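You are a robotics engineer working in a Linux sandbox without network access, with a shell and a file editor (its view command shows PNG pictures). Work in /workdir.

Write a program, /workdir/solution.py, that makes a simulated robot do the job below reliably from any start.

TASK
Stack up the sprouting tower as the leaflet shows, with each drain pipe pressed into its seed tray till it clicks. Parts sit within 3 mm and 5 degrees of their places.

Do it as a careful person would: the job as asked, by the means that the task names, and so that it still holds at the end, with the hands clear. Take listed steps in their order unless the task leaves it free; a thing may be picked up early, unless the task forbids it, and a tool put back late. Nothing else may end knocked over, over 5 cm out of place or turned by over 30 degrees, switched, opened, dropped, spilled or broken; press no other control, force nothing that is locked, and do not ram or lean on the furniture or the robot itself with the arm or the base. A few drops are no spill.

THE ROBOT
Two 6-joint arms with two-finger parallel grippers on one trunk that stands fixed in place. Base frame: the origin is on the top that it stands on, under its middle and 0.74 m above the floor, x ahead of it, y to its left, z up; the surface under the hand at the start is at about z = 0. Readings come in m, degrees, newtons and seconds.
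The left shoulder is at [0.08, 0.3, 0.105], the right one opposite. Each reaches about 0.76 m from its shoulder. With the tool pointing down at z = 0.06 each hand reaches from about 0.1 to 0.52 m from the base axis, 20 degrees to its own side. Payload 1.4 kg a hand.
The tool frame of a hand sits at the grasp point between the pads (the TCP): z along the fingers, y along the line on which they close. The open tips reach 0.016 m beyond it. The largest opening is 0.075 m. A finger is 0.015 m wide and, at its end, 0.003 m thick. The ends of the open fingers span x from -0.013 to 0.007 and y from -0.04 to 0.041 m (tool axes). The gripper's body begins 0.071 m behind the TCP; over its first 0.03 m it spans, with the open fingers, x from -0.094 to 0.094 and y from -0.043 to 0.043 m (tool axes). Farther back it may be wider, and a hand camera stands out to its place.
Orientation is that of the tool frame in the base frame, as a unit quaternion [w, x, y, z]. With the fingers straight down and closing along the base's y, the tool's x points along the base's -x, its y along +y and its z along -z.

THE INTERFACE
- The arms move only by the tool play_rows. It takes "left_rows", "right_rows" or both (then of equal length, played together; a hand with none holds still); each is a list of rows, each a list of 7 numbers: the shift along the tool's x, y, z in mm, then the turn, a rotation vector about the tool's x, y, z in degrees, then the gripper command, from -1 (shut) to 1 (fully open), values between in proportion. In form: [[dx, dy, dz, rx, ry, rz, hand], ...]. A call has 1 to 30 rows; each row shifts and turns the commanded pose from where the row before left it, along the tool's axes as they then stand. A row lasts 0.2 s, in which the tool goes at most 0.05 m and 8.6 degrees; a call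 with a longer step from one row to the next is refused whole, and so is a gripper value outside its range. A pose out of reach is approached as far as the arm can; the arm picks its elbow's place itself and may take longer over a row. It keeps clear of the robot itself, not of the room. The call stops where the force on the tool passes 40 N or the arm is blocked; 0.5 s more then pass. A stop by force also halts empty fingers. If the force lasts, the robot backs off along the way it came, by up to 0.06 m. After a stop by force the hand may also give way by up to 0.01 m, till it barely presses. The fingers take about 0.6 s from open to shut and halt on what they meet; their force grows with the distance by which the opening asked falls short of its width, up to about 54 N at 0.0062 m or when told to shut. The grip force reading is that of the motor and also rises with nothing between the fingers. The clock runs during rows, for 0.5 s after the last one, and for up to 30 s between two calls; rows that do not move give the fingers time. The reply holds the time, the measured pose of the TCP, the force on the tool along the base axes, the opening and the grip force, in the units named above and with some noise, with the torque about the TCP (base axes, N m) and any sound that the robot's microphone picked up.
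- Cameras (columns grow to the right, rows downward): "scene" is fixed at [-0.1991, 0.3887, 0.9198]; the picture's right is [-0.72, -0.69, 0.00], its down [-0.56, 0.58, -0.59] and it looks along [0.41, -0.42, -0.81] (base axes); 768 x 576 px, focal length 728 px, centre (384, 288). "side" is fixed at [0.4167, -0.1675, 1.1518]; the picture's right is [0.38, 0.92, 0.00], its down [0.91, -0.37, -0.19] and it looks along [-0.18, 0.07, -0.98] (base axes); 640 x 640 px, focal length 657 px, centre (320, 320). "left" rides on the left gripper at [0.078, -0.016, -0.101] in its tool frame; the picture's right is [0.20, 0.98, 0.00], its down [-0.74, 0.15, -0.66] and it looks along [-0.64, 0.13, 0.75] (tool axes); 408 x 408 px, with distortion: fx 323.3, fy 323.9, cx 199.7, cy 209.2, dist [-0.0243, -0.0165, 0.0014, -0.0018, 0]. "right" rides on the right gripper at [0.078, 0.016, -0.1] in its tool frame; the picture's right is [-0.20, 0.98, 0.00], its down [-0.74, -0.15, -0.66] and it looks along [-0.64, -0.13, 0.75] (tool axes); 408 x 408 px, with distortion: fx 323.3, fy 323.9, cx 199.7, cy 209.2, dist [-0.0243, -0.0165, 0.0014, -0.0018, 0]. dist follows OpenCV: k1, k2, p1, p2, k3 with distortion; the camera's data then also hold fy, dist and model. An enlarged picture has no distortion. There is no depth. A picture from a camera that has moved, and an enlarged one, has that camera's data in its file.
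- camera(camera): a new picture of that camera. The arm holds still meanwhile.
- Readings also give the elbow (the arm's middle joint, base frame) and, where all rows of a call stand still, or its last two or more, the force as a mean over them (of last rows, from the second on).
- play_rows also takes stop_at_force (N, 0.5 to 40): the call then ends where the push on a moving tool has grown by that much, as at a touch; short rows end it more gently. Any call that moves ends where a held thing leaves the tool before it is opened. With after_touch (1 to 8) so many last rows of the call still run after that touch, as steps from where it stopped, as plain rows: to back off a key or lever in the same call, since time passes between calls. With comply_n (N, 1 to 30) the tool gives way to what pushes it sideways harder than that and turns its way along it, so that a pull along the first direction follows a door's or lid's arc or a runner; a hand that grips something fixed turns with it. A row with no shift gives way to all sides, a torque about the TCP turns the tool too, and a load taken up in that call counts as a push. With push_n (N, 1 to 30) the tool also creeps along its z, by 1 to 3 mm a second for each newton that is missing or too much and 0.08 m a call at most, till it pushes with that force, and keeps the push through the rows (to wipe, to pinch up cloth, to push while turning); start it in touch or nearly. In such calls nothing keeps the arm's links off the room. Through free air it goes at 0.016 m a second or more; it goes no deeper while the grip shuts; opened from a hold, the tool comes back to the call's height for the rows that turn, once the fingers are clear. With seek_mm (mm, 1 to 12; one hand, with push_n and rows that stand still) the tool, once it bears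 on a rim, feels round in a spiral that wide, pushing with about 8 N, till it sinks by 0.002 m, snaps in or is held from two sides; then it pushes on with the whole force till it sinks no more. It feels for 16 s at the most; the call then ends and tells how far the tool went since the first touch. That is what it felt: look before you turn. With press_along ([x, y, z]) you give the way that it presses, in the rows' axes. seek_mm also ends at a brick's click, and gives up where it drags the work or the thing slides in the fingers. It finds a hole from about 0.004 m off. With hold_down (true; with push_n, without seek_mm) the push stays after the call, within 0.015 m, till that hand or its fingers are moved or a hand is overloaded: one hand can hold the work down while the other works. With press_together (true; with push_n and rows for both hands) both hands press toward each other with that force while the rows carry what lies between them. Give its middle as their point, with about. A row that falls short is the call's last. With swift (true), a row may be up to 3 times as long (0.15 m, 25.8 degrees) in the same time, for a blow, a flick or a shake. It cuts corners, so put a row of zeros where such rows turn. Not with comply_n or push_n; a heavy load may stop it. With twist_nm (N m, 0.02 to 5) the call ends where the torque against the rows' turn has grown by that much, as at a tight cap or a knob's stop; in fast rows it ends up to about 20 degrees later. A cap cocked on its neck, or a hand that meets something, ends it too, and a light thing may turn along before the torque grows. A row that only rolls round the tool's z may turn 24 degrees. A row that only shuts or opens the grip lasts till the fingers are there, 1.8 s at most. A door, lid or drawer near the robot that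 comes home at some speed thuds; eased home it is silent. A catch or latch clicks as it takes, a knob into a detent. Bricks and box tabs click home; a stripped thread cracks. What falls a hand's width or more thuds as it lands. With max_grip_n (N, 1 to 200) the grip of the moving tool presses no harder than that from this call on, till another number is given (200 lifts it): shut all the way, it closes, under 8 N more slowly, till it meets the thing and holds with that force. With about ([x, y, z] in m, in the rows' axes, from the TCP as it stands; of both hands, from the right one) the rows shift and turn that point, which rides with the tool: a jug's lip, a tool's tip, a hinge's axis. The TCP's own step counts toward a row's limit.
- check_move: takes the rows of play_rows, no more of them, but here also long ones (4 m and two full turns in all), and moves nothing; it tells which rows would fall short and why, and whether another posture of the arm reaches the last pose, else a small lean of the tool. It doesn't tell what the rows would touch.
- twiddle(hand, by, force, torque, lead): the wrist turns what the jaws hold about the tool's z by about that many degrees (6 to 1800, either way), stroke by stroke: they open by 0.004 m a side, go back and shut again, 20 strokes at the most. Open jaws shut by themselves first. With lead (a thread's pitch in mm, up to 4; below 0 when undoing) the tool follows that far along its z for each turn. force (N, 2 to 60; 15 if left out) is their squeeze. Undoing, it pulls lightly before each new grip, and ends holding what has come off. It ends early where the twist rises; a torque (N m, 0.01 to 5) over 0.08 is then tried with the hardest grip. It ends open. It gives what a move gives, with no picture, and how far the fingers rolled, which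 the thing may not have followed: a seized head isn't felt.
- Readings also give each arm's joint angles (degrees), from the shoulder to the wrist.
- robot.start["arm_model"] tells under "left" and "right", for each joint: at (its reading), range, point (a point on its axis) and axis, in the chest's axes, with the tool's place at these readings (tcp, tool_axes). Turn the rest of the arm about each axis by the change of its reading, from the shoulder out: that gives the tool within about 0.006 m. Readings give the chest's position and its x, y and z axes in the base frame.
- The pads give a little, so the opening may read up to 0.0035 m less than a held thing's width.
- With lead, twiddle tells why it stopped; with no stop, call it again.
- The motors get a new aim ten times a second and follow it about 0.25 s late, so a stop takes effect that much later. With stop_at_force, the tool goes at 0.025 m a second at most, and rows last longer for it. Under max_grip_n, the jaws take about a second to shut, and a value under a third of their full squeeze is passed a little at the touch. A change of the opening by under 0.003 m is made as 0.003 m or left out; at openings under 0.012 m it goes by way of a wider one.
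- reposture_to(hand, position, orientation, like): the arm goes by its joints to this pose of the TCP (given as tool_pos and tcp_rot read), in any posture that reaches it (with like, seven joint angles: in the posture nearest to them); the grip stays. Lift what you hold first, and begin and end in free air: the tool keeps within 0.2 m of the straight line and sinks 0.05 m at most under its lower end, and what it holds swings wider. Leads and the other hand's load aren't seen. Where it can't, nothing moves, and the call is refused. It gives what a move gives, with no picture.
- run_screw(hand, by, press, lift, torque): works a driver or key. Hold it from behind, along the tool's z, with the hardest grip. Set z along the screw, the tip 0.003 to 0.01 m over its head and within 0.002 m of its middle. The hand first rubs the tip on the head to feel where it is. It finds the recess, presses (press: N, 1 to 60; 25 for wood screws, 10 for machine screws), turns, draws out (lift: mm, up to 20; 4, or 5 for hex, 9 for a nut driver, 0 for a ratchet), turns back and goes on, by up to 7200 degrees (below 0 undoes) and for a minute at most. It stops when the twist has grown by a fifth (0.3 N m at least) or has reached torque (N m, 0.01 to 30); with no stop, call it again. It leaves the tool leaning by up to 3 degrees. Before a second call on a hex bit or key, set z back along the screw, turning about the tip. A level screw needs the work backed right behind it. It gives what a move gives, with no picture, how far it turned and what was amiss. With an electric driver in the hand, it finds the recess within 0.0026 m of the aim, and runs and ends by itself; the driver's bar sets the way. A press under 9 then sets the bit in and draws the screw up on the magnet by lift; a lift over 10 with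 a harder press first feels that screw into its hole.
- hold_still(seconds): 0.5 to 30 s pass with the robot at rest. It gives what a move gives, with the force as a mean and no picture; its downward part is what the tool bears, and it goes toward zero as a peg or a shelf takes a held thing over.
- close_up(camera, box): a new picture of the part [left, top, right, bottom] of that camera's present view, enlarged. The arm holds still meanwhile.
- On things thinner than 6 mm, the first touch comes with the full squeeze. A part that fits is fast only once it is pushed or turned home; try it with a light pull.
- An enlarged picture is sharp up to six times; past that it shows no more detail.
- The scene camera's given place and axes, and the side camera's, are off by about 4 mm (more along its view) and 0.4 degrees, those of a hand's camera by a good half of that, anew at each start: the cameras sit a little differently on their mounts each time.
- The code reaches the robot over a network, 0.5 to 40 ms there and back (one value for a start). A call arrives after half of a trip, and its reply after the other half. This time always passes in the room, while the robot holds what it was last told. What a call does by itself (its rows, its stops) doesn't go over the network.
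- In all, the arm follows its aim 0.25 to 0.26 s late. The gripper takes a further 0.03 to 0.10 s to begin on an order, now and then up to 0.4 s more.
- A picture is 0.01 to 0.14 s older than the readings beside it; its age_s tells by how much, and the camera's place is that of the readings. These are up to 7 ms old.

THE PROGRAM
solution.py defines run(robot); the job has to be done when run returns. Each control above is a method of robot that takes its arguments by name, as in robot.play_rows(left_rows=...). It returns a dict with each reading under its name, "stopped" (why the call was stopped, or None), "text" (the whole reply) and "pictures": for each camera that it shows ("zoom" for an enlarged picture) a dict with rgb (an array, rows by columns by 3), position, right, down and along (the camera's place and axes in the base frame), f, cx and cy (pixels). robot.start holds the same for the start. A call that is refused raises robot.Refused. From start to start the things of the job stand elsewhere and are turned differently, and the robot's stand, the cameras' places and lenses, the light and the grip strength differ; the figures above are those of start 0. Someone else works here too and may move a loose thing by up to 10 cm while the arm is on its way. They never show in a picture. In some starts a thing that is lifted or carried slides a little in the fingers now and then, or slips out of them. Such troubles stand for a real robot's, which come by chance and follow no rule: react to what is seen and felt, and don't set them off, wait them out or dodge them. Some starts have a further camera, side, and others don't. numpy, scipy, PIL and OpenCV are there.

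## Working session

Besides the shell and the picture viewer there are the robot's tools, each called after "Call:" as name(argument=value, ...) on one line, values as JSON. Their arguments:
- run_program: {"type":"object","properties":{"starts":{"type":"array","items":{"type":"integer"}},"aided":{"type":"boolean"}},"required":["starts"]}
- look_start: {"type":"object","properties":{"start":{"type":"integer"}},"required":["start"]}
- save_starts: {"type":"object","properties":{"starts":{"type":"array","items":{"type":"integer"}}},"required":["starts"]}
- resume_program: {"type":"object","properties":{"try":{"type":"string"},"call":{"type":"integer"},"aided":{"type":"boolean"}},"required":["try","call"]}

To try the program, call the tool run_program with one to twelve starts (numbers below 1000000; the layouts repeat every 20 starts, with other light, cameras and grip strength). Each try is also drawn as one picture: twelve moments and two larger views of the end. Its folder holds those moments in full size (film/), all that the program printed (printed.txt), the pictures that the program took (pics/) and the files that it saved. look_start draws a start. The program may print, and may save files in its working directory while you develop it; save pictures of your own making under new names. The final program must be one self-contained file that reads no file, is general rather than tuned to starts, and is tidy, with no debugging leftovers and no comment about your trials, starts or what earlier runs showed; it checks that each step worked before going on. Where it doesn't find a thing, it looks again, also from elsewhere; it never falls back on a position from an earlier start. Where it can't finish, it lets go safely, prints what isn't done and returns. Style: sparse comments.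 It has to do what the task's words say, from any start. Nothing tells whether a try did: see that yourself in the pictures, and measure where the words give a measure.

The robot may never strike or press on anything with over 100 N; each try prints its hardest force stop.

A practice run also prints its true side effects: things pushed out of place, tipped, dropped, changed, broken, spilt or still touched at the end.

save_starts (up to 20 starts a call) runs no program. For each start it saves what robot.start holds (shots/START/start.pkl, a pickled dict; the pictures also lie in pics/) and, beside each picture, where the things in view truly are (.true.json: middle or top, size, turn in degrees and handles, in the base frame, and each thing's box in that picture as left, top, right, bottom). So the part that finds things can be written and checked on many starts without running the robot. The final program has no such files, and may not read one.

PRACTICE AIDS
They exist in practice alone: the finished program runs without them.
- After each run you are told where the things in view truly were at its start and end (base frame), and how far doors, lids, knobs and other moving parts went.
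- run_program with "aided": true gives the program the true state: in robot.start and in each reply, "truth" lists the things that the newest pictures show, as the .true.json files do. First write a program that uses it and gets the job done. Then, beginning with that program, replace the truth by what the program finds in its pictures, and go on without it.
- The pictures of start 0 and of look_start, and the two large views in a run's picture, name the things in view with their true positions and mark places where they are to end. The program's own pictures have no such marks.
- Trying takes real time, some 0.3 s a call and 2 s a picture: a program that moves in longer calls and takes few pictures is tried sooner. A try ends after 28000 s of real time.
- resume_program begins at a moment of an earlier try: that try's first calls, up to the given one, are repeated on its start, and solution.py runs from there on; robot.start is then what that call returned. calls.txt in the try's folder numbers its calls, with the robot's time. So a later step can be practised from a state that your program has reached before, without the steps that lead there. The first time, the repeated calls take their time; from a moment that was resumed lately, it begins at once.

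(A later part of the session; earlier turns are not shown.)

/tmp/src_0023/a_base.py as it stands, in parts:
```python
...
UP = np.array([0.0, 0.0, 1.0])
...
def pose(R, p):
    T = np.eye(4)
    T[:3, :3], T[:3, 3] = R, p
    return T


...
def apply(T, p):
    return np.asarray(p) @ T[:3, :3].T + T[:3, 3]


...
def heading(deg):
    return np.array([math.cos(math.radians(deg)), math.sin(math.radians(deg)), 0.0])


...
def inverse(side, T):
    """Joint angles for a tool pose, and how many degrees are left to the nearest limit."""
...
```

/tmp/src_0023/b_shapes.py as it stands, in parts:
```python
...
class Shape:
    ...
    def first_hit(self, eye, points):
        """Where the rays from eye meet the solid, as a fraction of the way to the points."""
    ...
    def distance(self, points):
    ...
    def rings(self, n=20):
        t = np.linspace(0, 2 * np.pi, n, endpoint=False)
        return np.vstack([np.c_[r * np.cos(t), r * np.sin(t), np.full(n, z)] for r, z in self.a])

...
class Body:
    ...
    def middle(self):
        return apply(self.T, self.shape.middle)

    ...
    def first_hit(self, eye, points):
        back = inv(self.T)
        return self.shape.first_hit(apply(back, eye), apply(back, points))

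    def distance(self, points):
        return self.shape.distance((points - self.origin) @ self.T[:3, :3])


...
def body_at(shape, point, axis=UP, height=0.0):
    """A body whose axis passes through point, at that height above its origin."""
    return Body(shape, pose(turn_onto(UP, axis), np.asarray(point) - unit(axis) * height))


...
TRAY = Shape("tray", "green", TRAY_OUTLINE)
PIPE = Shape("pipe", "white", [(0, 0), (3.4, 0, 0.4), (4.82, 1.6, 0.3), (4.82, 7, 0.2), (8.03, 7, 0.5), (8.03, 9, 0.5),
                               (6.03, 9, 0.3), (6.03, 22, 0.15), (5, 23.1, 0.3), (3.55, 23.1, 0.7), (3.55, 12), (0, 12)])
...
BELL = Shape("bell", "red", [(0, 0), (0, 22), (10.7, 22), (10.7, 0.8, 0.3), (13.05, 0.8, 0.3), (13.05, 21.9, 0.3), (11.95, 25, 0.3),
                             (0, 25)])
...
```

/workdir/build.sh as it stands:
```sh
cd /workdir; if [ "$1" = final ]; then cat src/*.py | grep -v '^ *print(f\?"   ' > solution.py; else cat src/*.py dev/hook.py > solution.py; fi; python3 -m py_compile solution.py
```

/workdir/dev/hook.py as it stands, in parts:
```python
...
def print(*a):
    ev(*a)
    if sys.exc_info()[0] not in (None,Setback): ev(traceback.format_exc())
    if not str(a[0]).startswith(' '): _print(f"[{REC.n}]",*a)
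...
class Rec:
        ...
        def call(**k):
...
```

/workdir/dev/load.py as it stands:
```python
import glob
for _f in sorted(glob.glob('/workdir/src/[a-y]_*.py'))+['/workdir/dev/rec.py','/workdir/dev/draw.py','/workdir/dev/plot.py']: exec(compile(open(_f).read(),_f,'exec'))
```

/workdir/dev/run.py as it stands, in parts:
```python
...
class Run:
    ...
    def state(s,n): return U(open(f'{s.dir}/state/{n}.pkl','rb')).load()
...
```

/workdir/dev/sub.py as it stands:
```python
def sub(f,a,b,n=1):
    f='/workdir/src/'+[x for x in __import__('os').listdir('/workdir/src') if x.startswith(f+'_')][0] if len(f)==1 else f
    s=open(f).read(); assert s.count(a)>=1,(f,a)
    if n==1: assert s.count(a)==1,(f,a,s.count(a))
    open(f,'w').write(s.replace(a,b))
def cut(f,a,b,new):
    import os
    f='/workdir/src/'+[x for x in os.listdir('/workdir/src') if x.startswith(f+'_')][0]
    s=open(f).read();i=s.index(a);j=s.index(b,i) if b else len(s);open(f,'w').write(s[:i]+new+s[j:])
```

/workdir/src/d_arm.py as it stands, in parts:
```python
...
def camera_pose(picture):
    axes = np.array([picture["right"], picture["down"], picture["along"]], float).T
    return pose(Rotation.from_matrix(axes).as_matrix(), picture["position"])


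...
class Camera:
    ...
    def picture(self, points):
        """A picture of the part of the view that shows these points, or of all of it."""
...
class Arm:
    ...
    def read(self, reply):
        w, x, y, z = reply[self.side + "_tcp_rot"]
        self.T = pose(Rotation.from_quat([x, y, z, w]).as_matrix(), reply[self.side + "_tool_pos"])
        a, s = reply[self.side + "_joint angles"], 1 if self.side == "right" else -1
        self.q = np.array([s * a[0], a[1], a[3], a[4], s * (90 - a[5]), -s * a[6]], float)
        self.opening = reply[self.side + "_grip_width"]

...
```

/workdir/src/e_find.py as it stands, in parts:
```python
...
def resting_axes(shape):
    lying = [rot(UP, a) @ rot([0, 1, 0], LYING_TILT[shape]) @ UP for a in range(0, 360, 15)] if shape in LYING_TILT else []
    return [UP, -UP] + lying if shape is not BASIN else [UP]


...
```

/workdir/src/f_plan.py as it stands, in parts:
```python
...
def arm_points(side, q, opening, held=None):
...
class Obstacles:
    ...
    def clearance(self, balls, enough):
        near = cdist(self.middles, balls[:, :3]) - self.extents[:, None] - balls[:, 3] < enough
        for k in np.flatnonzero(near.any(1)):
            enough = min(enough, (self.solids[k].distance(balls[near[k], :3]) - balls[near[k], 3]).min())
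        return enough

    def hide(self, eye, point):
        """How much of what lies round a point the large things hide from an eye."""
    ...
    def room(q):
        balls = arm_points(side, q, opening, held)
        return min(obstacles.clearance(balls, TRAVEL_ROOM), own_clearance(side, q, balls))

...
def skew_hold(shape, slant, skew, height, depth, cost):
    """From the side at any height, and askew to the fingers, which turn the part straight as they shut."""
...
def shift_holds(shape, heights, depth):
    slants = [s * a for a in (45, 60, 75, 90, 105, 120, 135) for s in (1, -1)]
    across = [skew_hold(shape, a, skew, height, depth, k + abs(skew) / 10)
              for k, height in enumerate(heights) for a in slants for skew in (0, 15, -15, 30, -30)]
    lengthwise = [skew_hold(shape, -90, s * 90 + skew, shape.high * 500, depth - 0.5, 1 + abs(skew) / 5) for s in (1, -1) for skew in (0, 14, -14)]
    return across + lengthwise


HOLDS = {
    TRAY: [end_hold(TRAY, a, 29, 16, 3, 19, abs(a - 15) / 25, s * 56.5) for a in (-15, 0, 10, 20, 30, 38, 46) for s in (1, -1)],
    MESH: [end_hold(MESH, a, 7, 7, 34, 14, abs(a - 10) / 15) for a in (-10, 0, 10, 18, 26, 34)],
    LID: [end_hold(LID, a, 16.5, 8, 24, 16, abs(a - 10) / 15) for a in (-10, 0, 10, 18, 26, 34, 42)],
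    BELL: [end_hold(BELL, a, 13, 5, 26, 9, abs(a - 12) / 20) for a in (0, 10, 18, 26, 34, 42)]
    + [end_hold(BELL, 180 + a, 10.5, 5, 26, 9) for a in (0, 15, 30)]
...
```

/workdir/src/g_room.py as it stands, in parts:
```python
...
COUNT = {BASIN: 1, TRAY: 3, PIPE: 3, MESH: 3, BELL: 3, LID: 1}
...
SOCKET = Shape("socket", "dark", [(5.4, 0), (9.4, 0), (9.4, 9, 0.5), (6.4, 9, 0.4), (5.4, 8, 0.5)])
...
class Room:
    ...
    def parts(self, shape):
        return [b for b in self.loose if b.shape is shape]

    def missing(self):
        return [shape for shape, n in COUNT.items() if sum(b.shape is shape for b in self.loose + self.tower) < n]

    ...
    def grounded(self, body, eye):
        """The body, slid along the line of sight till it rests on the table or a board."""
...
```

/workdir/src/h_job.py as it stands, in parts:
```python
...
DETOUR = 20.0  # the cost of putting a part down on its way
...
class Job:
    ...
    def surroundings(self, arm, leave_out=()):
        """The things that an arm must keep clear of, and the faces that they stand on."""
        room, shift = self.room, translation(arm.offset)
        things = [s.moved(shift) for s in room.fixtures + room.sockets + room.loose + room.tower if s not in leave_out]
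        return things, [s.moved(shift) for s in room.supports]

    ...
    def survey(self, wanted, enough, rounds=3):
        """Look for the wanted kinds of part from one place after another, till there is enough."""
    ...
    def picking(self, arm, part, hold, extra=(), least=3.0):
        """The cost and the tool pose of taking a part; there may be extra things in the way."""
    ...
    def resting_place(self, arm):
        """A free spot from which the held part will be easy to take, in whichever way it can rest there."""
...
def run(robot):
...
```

View /tmp/m.png

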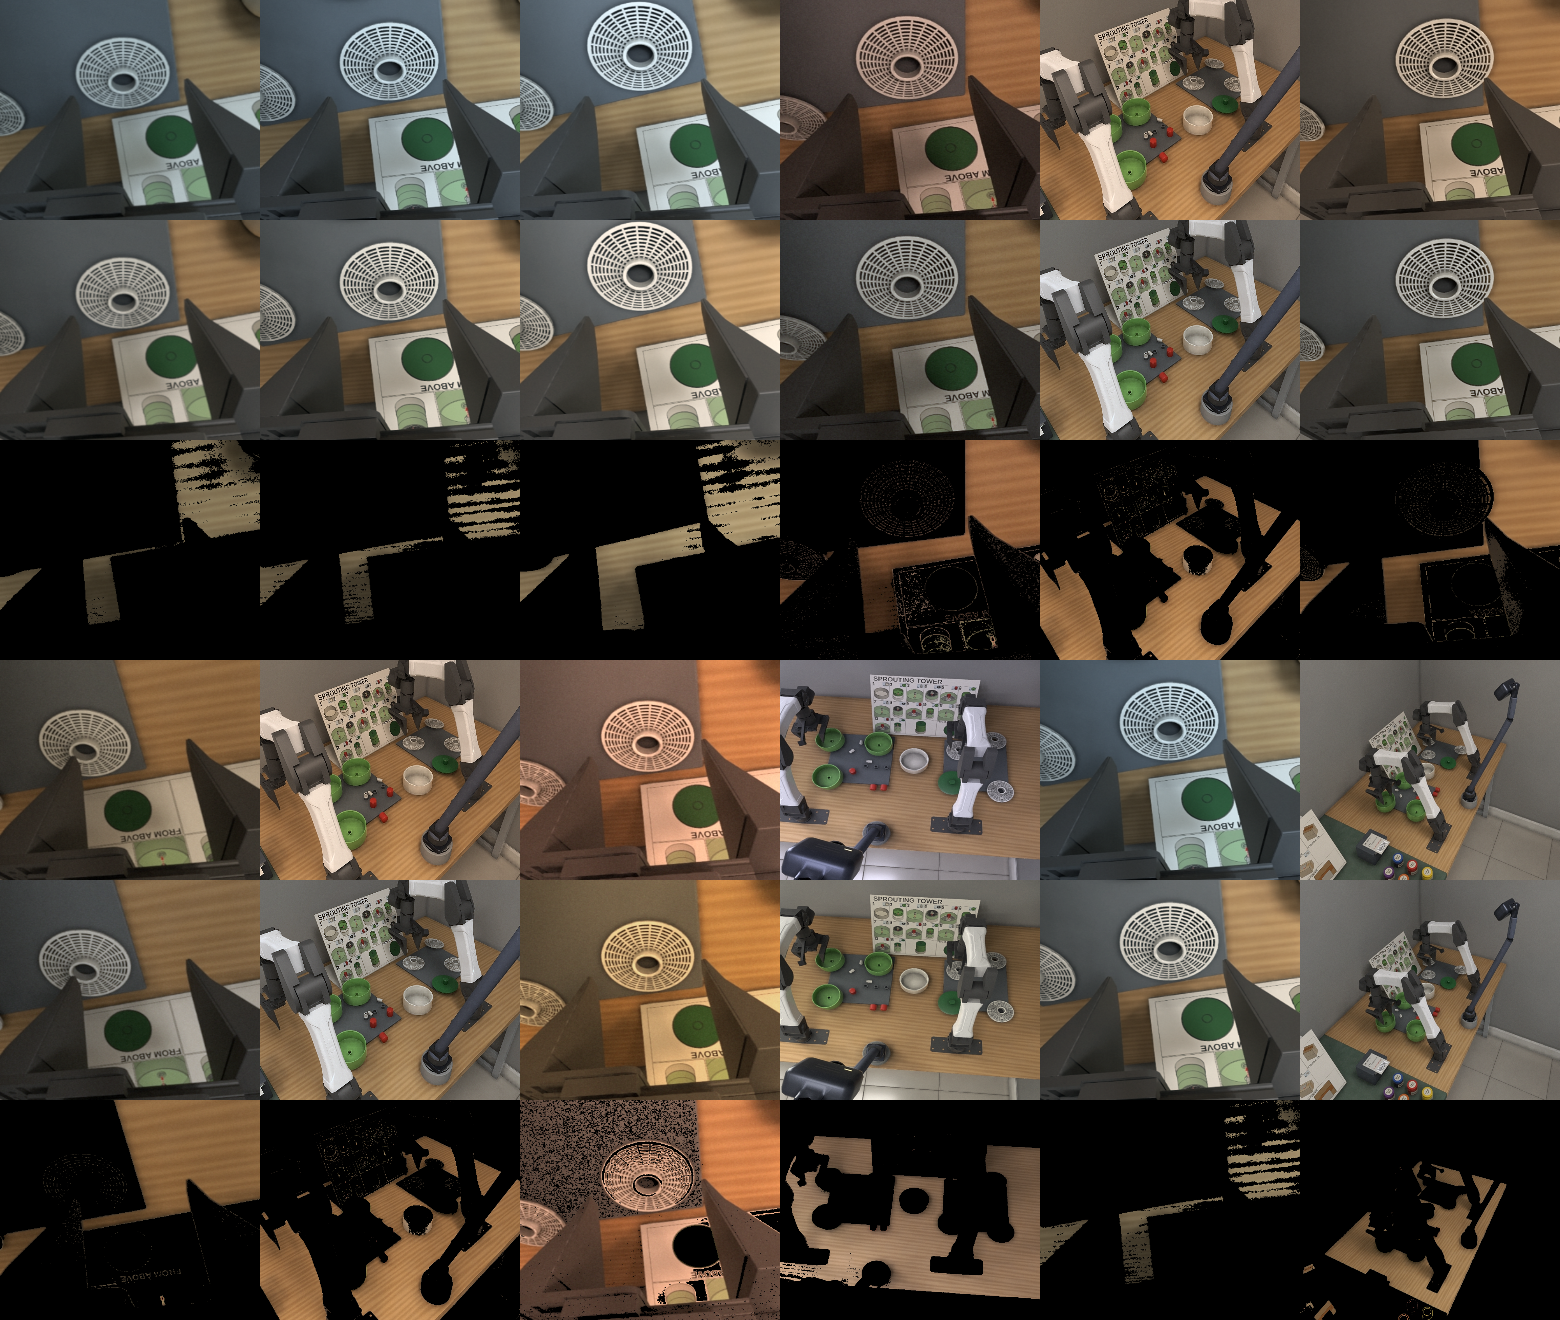

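```bash
cd /workdir && cat > /tmp/w2.py <<'EOF'
exec(open('/workdir/dev/run.py').read())
import glob
def wood_colour(rgb):
    rgb = cv2.blur(np.float32(rgb), (5, 5)) + 1
    rgb = rgb[rgb[..., 1] > 40]
    warmth = np.log(rgb[:, 0] / rgb[:, 2])
    wood = rgb[warmth > np.percentile(warmth, [25, 95]).mean()]
    rest = rgb[warmth < np.percentile(warmth, [25, 95]).mean()]
    return np.median(wood/wood[:,1:2],0),len(wood)/len(rgb),np.median(rest/rest[:,1:2],0)
rows=[];ims=[]
for d in sorted(glob.glob('/workdir/runs/02[0-6]_*'))+glob.glob('/workdir/shots/*'):
    for c in ('scene','side','left','right'):
        f=glob.glob(f'{d}/pics/000_{c}.png')
        if f:
            rgb=np.array(Image.open(f[0]).convert('RGB'));w,s,n=wood_colour(rgb);rows.append((d[-12:],c,w[0],w[2],s,n[0]/w[0],n[2]/w[2],f[0]))
a=np.array([r[2:7] for r in rows]);print(len(a));print(np.nanpercentile(a,[0,1,5,25,50,75,95,99,100],axis=0).round(3))
for c in ('scene','side','left','right'): print(c,np.median([r[2:7] for r in rows if r[1]==c],0).round(3))
pick=sorted(rows,key=lambda r:r[2])[:2]+sorted(rows,key=lambda r:-r[2])[:2]+sorted(rows,key=lambda r:r[3])[:1]+sorted(rows,key=lambda r:-r[3])[:2]+sorted(rows,key=lambda r:r[4])[:1]+sorted(rows,key=lambda r:r[5])[:1]+sorted(rows,key=lambda r:-r[5])[:1]+sorted(rows,key=lambda r:r[6])[:1]+sorted(rows,key=lambda r:-r[6])[:1]
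for r in pick:
    print(r[:2],np.round(r[2:7],2))
    rgb=np.array(Image.open(r[7]).convert('RGB'))
    bal=np.clip(rgb*[np.nanmedian(a[:,0])/r[2],1,np.nanmedian(a[:,1])/r[3]],0,255).astype(np.uint8)
    ims.append(np.vstack([cv2.resize(x[:,:,::-1],(230,190)) for x in (rgb,bal)]))
cv2.imwrite('/tmp/m.png',np.vstack([np.hstack(ims[:6]),np.hstack(ims[6:])]))
EOF
python3 /tmp/w2.py
```

```text
380
[[1.123 0.586 0.156 0.699 1.233]
 [1.165 0.624 0.171 0.767 1.259]
 [1.203 0.642 0.206 0.785 1.299]
 [1.253 0.664 0.261 0.802 1.338]
 [1.28  0.684 0.354 0.809 1.363]
 [1.309 0.708 0.414 0.815 1.383]
 [1.351 0.736 0.555 0.825 1.402]
 [1.399 0.76  0.607 0.838 1.424]
 [1.652 0.78  0.623 0.852 1.443]]
scene [1.288 0.676 0.32  0.81  1.379]
side [1.28  0.692 0.387 0.814 1.346]
left [1.259 0.689 0.498 0.808 1.332]
right [1.282 0.679 0.219 0.802 1.385]
('025_start107', 'right') [1.12 0.76 0.21 0.8  1.37]
('/023_start93', 'right') [1.13 0.75 0.21 0.8  1.37]
('026_start130', 'right') [1.65 0.59 0.21 0.81 1.4 ]
('/024_start96', 'right') [1.5  0.64 0.26 0.79 1.41]
('026_start130', 'right') [1.65 0.59 0.21 0.81 1.4 ]
('026_start135', 'side') [1.27 0.78 0.39 0.8  1.36]
('026_start135', 'scene') [1.21 0.77 0.34 0.81 1.33]
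('/023_start92', 'side') [1.32 0.64 0.16 0.82 1.39]
('/024_start96', 'left') [1.35 0.71 0.62 0.7  1.27]
('/022_start73', 'left') [1.26 0.71 0.47 0.85 1.26]
('025_start103', 'left') [1.25 0.71 0.43 0.85 1.23]
('/021_start74', 'right') [1.26 0.68 0.22 0.77 1.44]
```

View /tmp/m.png

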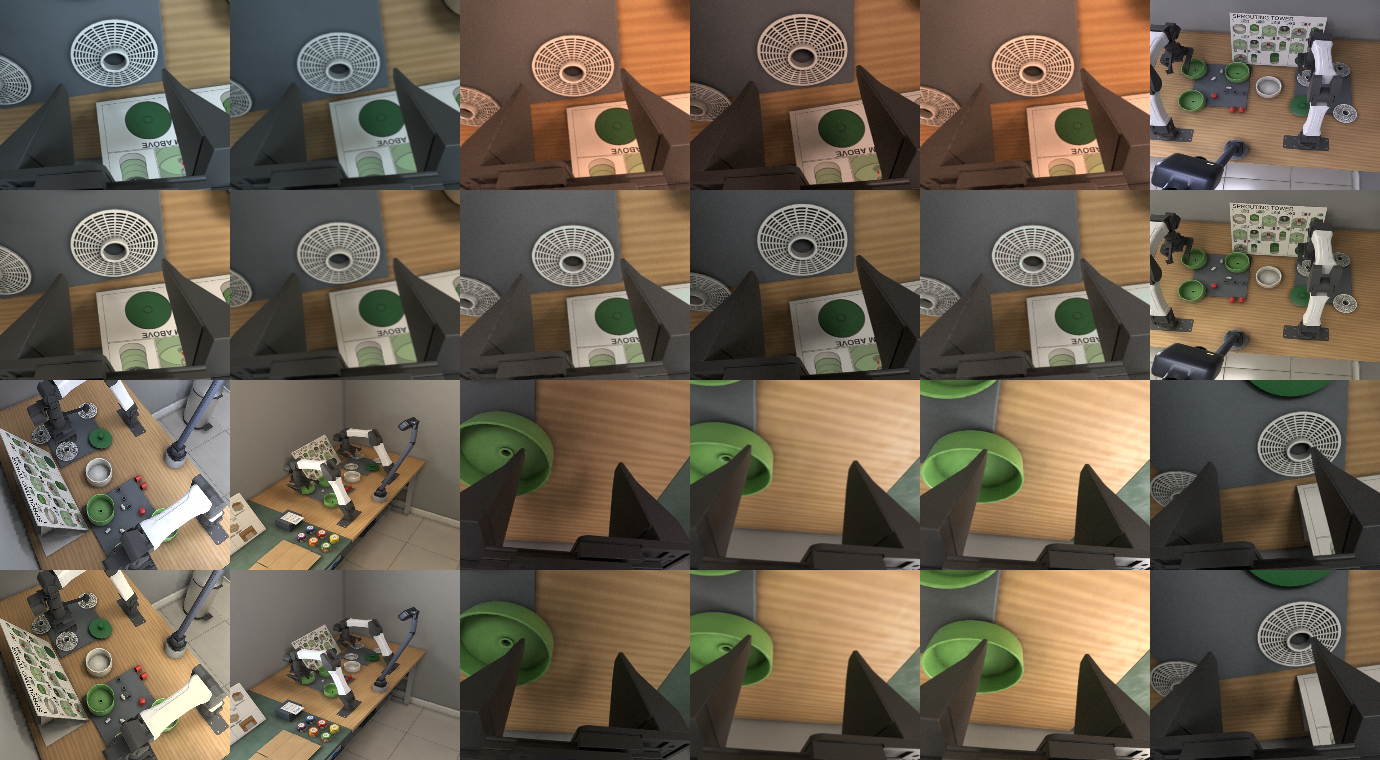

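```bash
cd /workdir && cat > /tmp/p3.py <<'EOF'
import sys
sys.path.insert(0,'/workdir/dev')
from sub import sub, cut
sub('c', '''class View:
''', '''def white_balance(rgb):
    """The gains that give the table's wood, the warmest large patch in a picture, its usual colour."""
    rgb = cv2.blur(np.float32(rgb), (5, 5)) + 1
    rgb = rgb[rgb[..., 1] > min(40, np.median(rgb[..., 1]))]
    warmth = np.log(rgb[:, 0] / rgb[:, 2])
    cool, warm = np.percentile(warmth, [25, 95])
    wood = rgb[warmth >= (cool + warm) / 2]
    return WOOD / np.median(wood / wood[:, 1:2], 0) if warm - cool > 0.35 else np.ones(3)


class View:
''')
sub('c', '''def ramp(x, low, high):''', '''WOOD = np.array([1.28, 1.0, 0.685])


def ramp(x, low, high):''')
sub('d', '''        self.T = camera_pose(picture)
''', '''        self.T, self.gains = camera_pose(picture), white_balance(picture["rgb"])
''')
sub('d', '''        return self.link.call("close_up", camera=self.name, box=[int(round(v)) for v in (*low, *high)])["pictures"]["zoom"]
''', '''        picture = self.link.call("close_up", camera=self.name, box=[int(round(v)) for v in (*low, *high)])["pictures"]["zoom"]
        return {**picture, "rgb": picture["rgb"] * self.gains}
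''')
EOF
python3 /tmp/p3.py; cat > /tmp/h2.py <<'EOF'
exec(open('/workdir/dev/run.py').read())
import time
R=Run('026_start122')
g=[white_balance(np.array(Image.open(f).convert('RGB'))) for f in glob.glob('/workdir/runs/02[0-6]*/pics/000_*.png')]
print(len(g),sum((x==1).all() for x in g),np.min(g,0),np.max(g,0))
rng=np.random.default_rng(0)
H=[]
for _ in range(900):
    p=(rng.choice([-1,1])*rng.uniform(30,150),rng.uniform(-50,50) if rng.random()<0.75 else rng.choice([-1,1])*rng.uniform(65,115),rng.choice([0.5,5,11,16,20,24]),rng.choice([2.2,3,3.8]))
    if abs(p[1])>60: p=(p[0],p[1],11.5,p[3])
    try: H.append((p,skew_hold(PIPE,*p,0)))
    except Exception as e: pass
for n in (35,368,749):
    J=R.state(n)
    p=[b for b in J.room.loose if b.shape is PIPE and abs(b.middle[1]-0.012)<0.01][0]
    print(n,len(J.room.tower))
    for arm in J.arms:
        t=time.time()
        o=[(J.picking(arm,p,h)[0],k) for k,(_,h) in enumerate(H)]
        print('  ',arm.side,sum(c<np.inf for c,_ in o),round(time.time()-t,1))
        for c,k in sorted(o)[:7]:
            if c<np.inf: print('     ',round(c,1),np.round(H[k][0],1),round(H[k][1].width*1e3,1))
EOF
python3 /tmp/h2.py
```

```text
300 0 [0.775 1.    0.878] [1.14  1.    1.169]
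35 1
   left 34 2.8
      0.6 [ 90.5 110.4  11.5   2.2] 24.6
      0.7 [-73.    4.1   0.5   2.2] 12.1
      0.7 [-67.    4.5   0.5   3. ] 12.2
      1.0 [-92.7 -69.3  11.5   2.2] 24.6
      1.0 [-53.9   1.2   0.5   2.2] 11.9
      1.2 [-61.5 -66.1  11.5   3. ] 24.5
      1.3 [-102.2  -74.1   11.5    2.2] 24.5
   right 33 2.7
      1.0 [-98.3  91.6  11.5   3.8] 23.3
      1.1 [ 75.5 -97.3  11.5   3. ] 24.0
      1.7 [ 76.4 -98.5  11.5   2.2] 24.1
      1.9 [-67.    4.5   0.5   3. ] 12.2
      2.0 [-73.    4.1   0.5   2.2] 12.1
      2.0 [ 80.  -81.9  11.5   2.2] 24.1
      2.3 [105.2 -86.1  11.5   3. ] 23.6
368 5
   left 11 3.0
      0.7 [-73.    4.1   0.5   2.2] 12.1
      0.7 [-67.    4.5   0.5   3. ] 12.2
      1.0 [-53.9   1.2   0.5   2.2] 11.9
      1.5 [-70.6   0.1   0.5   3. ] 13.9
      1.9 [-69.8 -81.1  11.5   2.2] 24.1
      2.2 [-41.8 -82.6  11.5   2.2] 24.0
      2.2 [-68.  -14.5   0.5   2.2] 13.1
   right 8 2.8
      2.3 [-67.    4.5   0.5   3. ] 12.2
      2.4 [-73.    4.1   0.5   2.2] 12.1
      2.6 [-112.3   84.9   11.5    2.2] 23.8
      2.7 [ 63.8 -86.1  11.5   2.2] 23.6
      2.8 [-53.9   1.2   0.5   2.2] 11.9
      3.1 [ 59.7 -93.2  11.5   2.2] 23.5
      3.4 [ 76.4 -98.5  11.5   2.2] 24.1
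749 10
   left 4 3.0
      1.4 [-53.9   1.2   0.5   2.2] 11.9
      2.2 [-68.  -14.5   0.5   2.2] 13.1
      2.3 [-59.6 -16.9   0.5   2.2] 13.3
      2.3 [-74.5  -9.4   0.5   2.2] 13.6
   right 1 3.0
      3.2 [-53.9   1.2   0.5   2.2] 11.9
```

```bash
cd /workdir && cat > /tmp/h3.py <<'EOF'
exec(open('/workdir/dev/run.py').read())
import time
shape={'pipe':PIPE,'bell':BELL}[sys.argv[1]]
rng=np.random.default_rng(1)
H=[]
sl=[s*a for a in (45,55,65,75,90,105,120,135) for s in (1,-1)]
if shape is PIPE:
    P=[(a,k,h,2.5) for h in (0.5,11,20,24) for a in sl for k in (0,15,-15,30,-30,45,-45)]+[(a,s*90+k,11.5,2.5) for a in sl for s in (1,-1) for k in (0,14,-14,28,-28)]
else:
    P=[(a,k,h,3.5) for h in (2,12,23) for a in sl for k in (0,15,-15,30,-30,45,-45)]+[(a,s*90+k,12.5,3.5) for a in sl for s in (1,-1) for k in (0,14,-14,28,-28)]
for p in P:
    try: H.append((p,skew_hold(shape,*p,0)))
    except Exception as e: pass
Js=[Run('026_start122').state(n) for n in (143,415,749)]+[Run('026_start133').state(n) for n in [int(os.path.basename(f)[:-4]) for f in glob.glob('/workdir/runs/026_start133/state/*')] if n>300][:3]
out=[];t0=time.time()
while time.time()-t0<230:
    J=Js[rng.integers(len(Js))];J.room.loose=[b for b in J.room.loose if not b.shape.small]
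    axis=resting_axes(shape)[rng.integers(2,26)] if rng.random()<0.85 else UP*rng.choice([1,-1])
    pt=J.room.tower[0].origin+heading(rng.uniform(0,360))*(0.06+shape.radius+rng.uniform(0.001,0.016))
    b=body_at(shape,pt+UP*(0.005+shape.middle[2]),axis,shape.middle[2]);b=J.room.grounded(b,pt+UP)
    if min(s.distance(apply(b.T,shape.rings(12))).min() for s in J.room.tower[:1]+J.room.sockets+J.room.loose+J.room.fixtures)<0.0005 or b.middle[2]>0.018: continue
    old=min(J.picking(arm,b,h)[0] for arm in J.arms for h in HOLDS[shape])
    if old<3: out.append((old,None));continue
    out.append((old,np.array([min(J.picking(arm,b,h)[0] for arm in J.arms) for _,h in H])))
pickle.dump(([p for p,_ in H],out),open(f'/tmp/h3{sys.argv[1]}.pkl','wb'))
hard=[o for o in out if o[1] is not None]
print(shape.name,len(out),'hard',len(hard),'old infeasible',sum(o[0]==np.inf for o in out),'new infeasible',sum(min(o[0],o[1].min())==np.inf for o in hard))
best=np.array([min(o[0],10) for o in hard]);M=np.minimum(np.array([o[1] for o in hard]),10)
for _ in range(16):
    k=np.minimum(M,best[:,None]).sum(0).argmin();best=np.minimum(best,M[:,k]);print(H[k][0],round(H[k][1].width*1e3,1),(best==10).sum(),best.mean().round(2))
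EOF
(python3 /tmp/h3.py pipe > /tmp/o1.txt &  python3 /tmp/h3.py bell > /tmp/o2.txt; wait); cat /tmp/o1.txt /tmp/o2.txt
```

```text
pipe 46 hard 38 old infeasible 31 new infeasible 13
(-65, 0, 0.5, 2.5) 9.6 28 8.0
(135, -45, 0.5, 2.5) 16.5 26 7.53
(-45, 0, 24, 2.5) 12.1 24 7.1
(135, 15, 0.5, 2.5) 13.3 22 6.71
(-55, 0, 20, 2.5) 12.1 20 6.32
(-55, 30, 20, 2.5) 18.7 19 6.07
(90, -45, 24, 2.5) 20.6 18 5.83
(-65, -15, 0.5, 2.5) 13.8 17 5.6
(65, -15, 24, 2.5) 13.9 16 5.41
(135, 0, 0.5, 2.5) 13.9 15 5.23
(135, -15, 0.5, 2.5) 13.3 14 5.08
(-105, 45, 0.5, 2.5) 21.2 13 4.94
(65, 30, 20, 2.5) 19.7 13 4.88
(-65, 45, 24, 2.5) 19.8 13 4.84
(-105, 15, 0.5, 2.5) 16.0 13 4.8
(-55, 15, 0.5, 2.5) 13.3 13 4.78
bell 70 hard 44 old infeasible 38 new infeasible 11
(-45, 0, 23, 3.5) 26.1 28 7.58
(-45, -45, 23, 3.5) 32.4 24 6.7
(135, -30, 2, 3.5) 28.5 21 6.18
(-75, 90, 12.5, 3.5) 25.0 19 5.68
(75, -45, 23, 3.5) 34.8 18 5.31
(75, 90, 12.5, 3.5) 25.0 17 5.01
(135, 0, 2, 3.5) 26.1 15 4.75
(-45, 15, 23, 3.5) 27.0 14 4.51
(120, 15, 2, 3.5) 27.6 13 4.3
(-90, 45, 2, 3.5) 34.8 12 4.14
(120, -62, 12.5, 3.5) 33.1 11 3.99
(-120, 45, 2, 3.5) 34.8 11 3.92
(135, -45, 2, 3.5) 32.4 11 3.89
(65, -15, 23, 3.5) 28.2 11 3.85
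(90, -30, 23, 3.5) 31.4 11 3.82
(-105, 30, 2, 3.5) 32.0 11 3.8
```

```bash
cd /workdir && cat > /tmp/p4.py <<'EOF'
import sys
sys.path.insert(0,'/workdir/dev')
from sub import sub, cut
cut('f', 'def shift_holds(', 'HOLDS = {', '''def shift_holds(shape, heights, depth):
    """Holds across and along a lying part, and shallow ones for when it lies close to something."""
    middle, slants = shape.high * 500, [s * a for a in (45, 60, 75, 90, 105, 120, 135) for s in (1, -1)]
    holds = [skew_hold(shape, a, skew, height, depth, k + abs(skew) / 10)
             for k, height in enumerate(heights) for a in slants for skew in (0, 15, -15, 30, -30)]
    holds += [skew_hold(shape, -90, s * 90 + skew, middle, depth - 0.5, 1 + abs(skew) / 5) for s in (1, -1) for skew in (0, 14, -14)]
    for a, s, skew in itertools.product(range(45, 136, 10), (1, -1), (0, 14, -14)):
        holds += [skew_hold(shape, s * a, skew + turn, height, 0.65 * depth, 3 + abs(skew) / 5)
                  for turn, height in ((0, 0.5), (0, 2 * middle - 1), (90, middle), (-90, middle))]
    return holds


''')
cut('f', '    def hide(self, eye, point):', 'def own_clearance', '''    def hide(self, eye, point):
        """How much of what lies round a point the things hide from an eye; small things count less."""
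        points = point + np.array([(0, 0, 0), (1, 0, 0), (0, 1, 0), (-1, 0, 0), (0, -1, 0)]) * 0.008
        hidden = np.zeros(len(points))
        for solid in self.solids:
            if solid.extent > 0.015 and solid.distance(point[None])[0] > 0.005:
                hidden = np.maximum(hidden, (solid.first_hit(eye, points) < 1) * (1 if solid.extent > 0.03 else 0.29))
        return hidden.mean()


''')
sub('h', '''            self.survey([shape], lambda: self.room.parts(shape))
''', '''            if shape is TRAY and len(self.tried) < 4:  # a part that is not on the map might get hemmed in
                self.survey(COUNT, lambda: not self.room.missing(), 1)
            self.survey([shape], lambda: self.room.parts(shape))
''')
sub('h', '''                cost += 8 * ((abs(axis[2]) > 0.9) == (shape is PIPE)) + 20 * np.linalg.norm(point - [0.28, -0.05, 0.0]) - 50 * room
                options.append((cost + 2 * onward, onward < DETOUR, T, body))
''', '''                spare = things.clearance(arm_points(arm.side, inverse(arm.side, T)[0], arm.hold.opening), 0.025)
                cost += 8 * ((abs(axis[2]) > 0.9) == (shape is PIPE)) + 20 * np.linalg.norm(point - [0.28, -0.05, 0.0])
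                options.append((cost - 50 * room - 600 * spare + 2 * onward, onward < DETOUR and spare > 0.015, T, body))
''')
EOF
python3 /tmp/p4.py; cat > /tmp/h4.py <<'EOF'
exec(open('/workdir/dev/run.py').read())
import time
print(len(HOLDS[PIPE]),len(HOLDS[BELL]),BELL.extent,PIPE.extent,SOCKET.extent)
R=Run('026_start122')
for n in (35,143,368,749):
    J=R.state(n)
    ps=[b for b in J.room.loose if b.shape is PIPE and abs(b.middle[1]-0.012)<0.01]
    if not ps: ps=[p0]; J.room.loose.append(p0)
    p=p0=ps[0]
    print(n,len(J.room.tower))
    for arm in J.arms:
        t=time.time()
        o=[(J.picking(arm,p,h)[0]+h.cost,k,h.use) for k,h in enumerate(HOLDS[PIPE])]
        print('  ',arm.side,[(round(float(c),1),k,round(HOLDS[PIPE][k].width*1e3)) for c,k,u in sorted(o)[:6] if c<np.inf],sum(c<np.inf for c,_,_ in o),round(time.time()-t,1))
J=Run('026_start130').state(636)
tr=J.room.parts(TRAY)[0];J.room.loose.remove(tr);a=J.left;a.hold=HOLDS[TRAY][7];a.held=a.hold.body;a.offset=np.array([0.004,-0.012,0])
things=Obstacles(J.surroundings(a)[0])
T=pose(np.eye(3),0)
for k in range(4):
    t=time.time();T,b=J.resting_place(a);print(T[:3,3].round(3),b.middle.round(3),round(things.clearance(arm_points('left',inverse('left',T)[0],a.hold.opening),0.1),4),round(time.time()-t,1))
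EOF
python3 /tmp/h4.py
```

```text
479 331 0.018070763680597453 0.014067103468731579 0.010421612159354233
35 1
   left [(3.8, 299, 10), (4.5, 323, 14), (4.6, 326, 23), (4.6, 385, 23), (4.6, 275, 14), (5.1, 302, 23)] 39 1.7
   right [(3.7, 325, 23), (3.7, 386, 23), (5.5, 397, 23), (5.5, 314, 23), (6.2, 290, 23), (6.2, 421, 23)] 30 1.8
143 2
   left [(3.8, 299, 10), (4.5, 323, 14), (4.6, 275, 14), (7.4, 378, 24), (7.4, 341, 24), (7.5, 365, 24)] 17 1.7
   right [(5.5, 290, 23), (5.5, 421, 23), (7.4, 323, 14), (7.9, 299, 10), (8.7, 275, 14)] 5 1.7
368 5
   left [(3.8, 299, 10), (4.6, 323, 14), (4.6, 275, 14), (7.3, 354, 24), (7.3, 365, 24), (7.5, 341, 24)] 14 1.7
   right [(5.6, 421, 23), (5.6, 290, 23), (5.7, 299, 10), (6.5, 275, 14), (6.7, 323, 14)] 5 1.8
749 10
   left [(4.2, 299, 10), (5.2, 275, 14), (7.8, 307, 13), (8.3, 331, 14)] 4 1.9
   right [(7.1, 275, 14)] 1 1.9
[0.208 0.069 0.049] [0.157 0.049 0.024] 0.0617 0.8
[0.199 0.046 0.049] [0.148 0.026 0.024] 0.0795 0.9
[0.211 0.014 0.05 ] [ 0.161 -0.006  0.024] 0.0516 0.9
[0.199 0.091 0.049] [0.148 0.071 0.024] 0.0613 1.2
```

```bash
cd /workdir && sh build.sh
```

```text
(no output)
```

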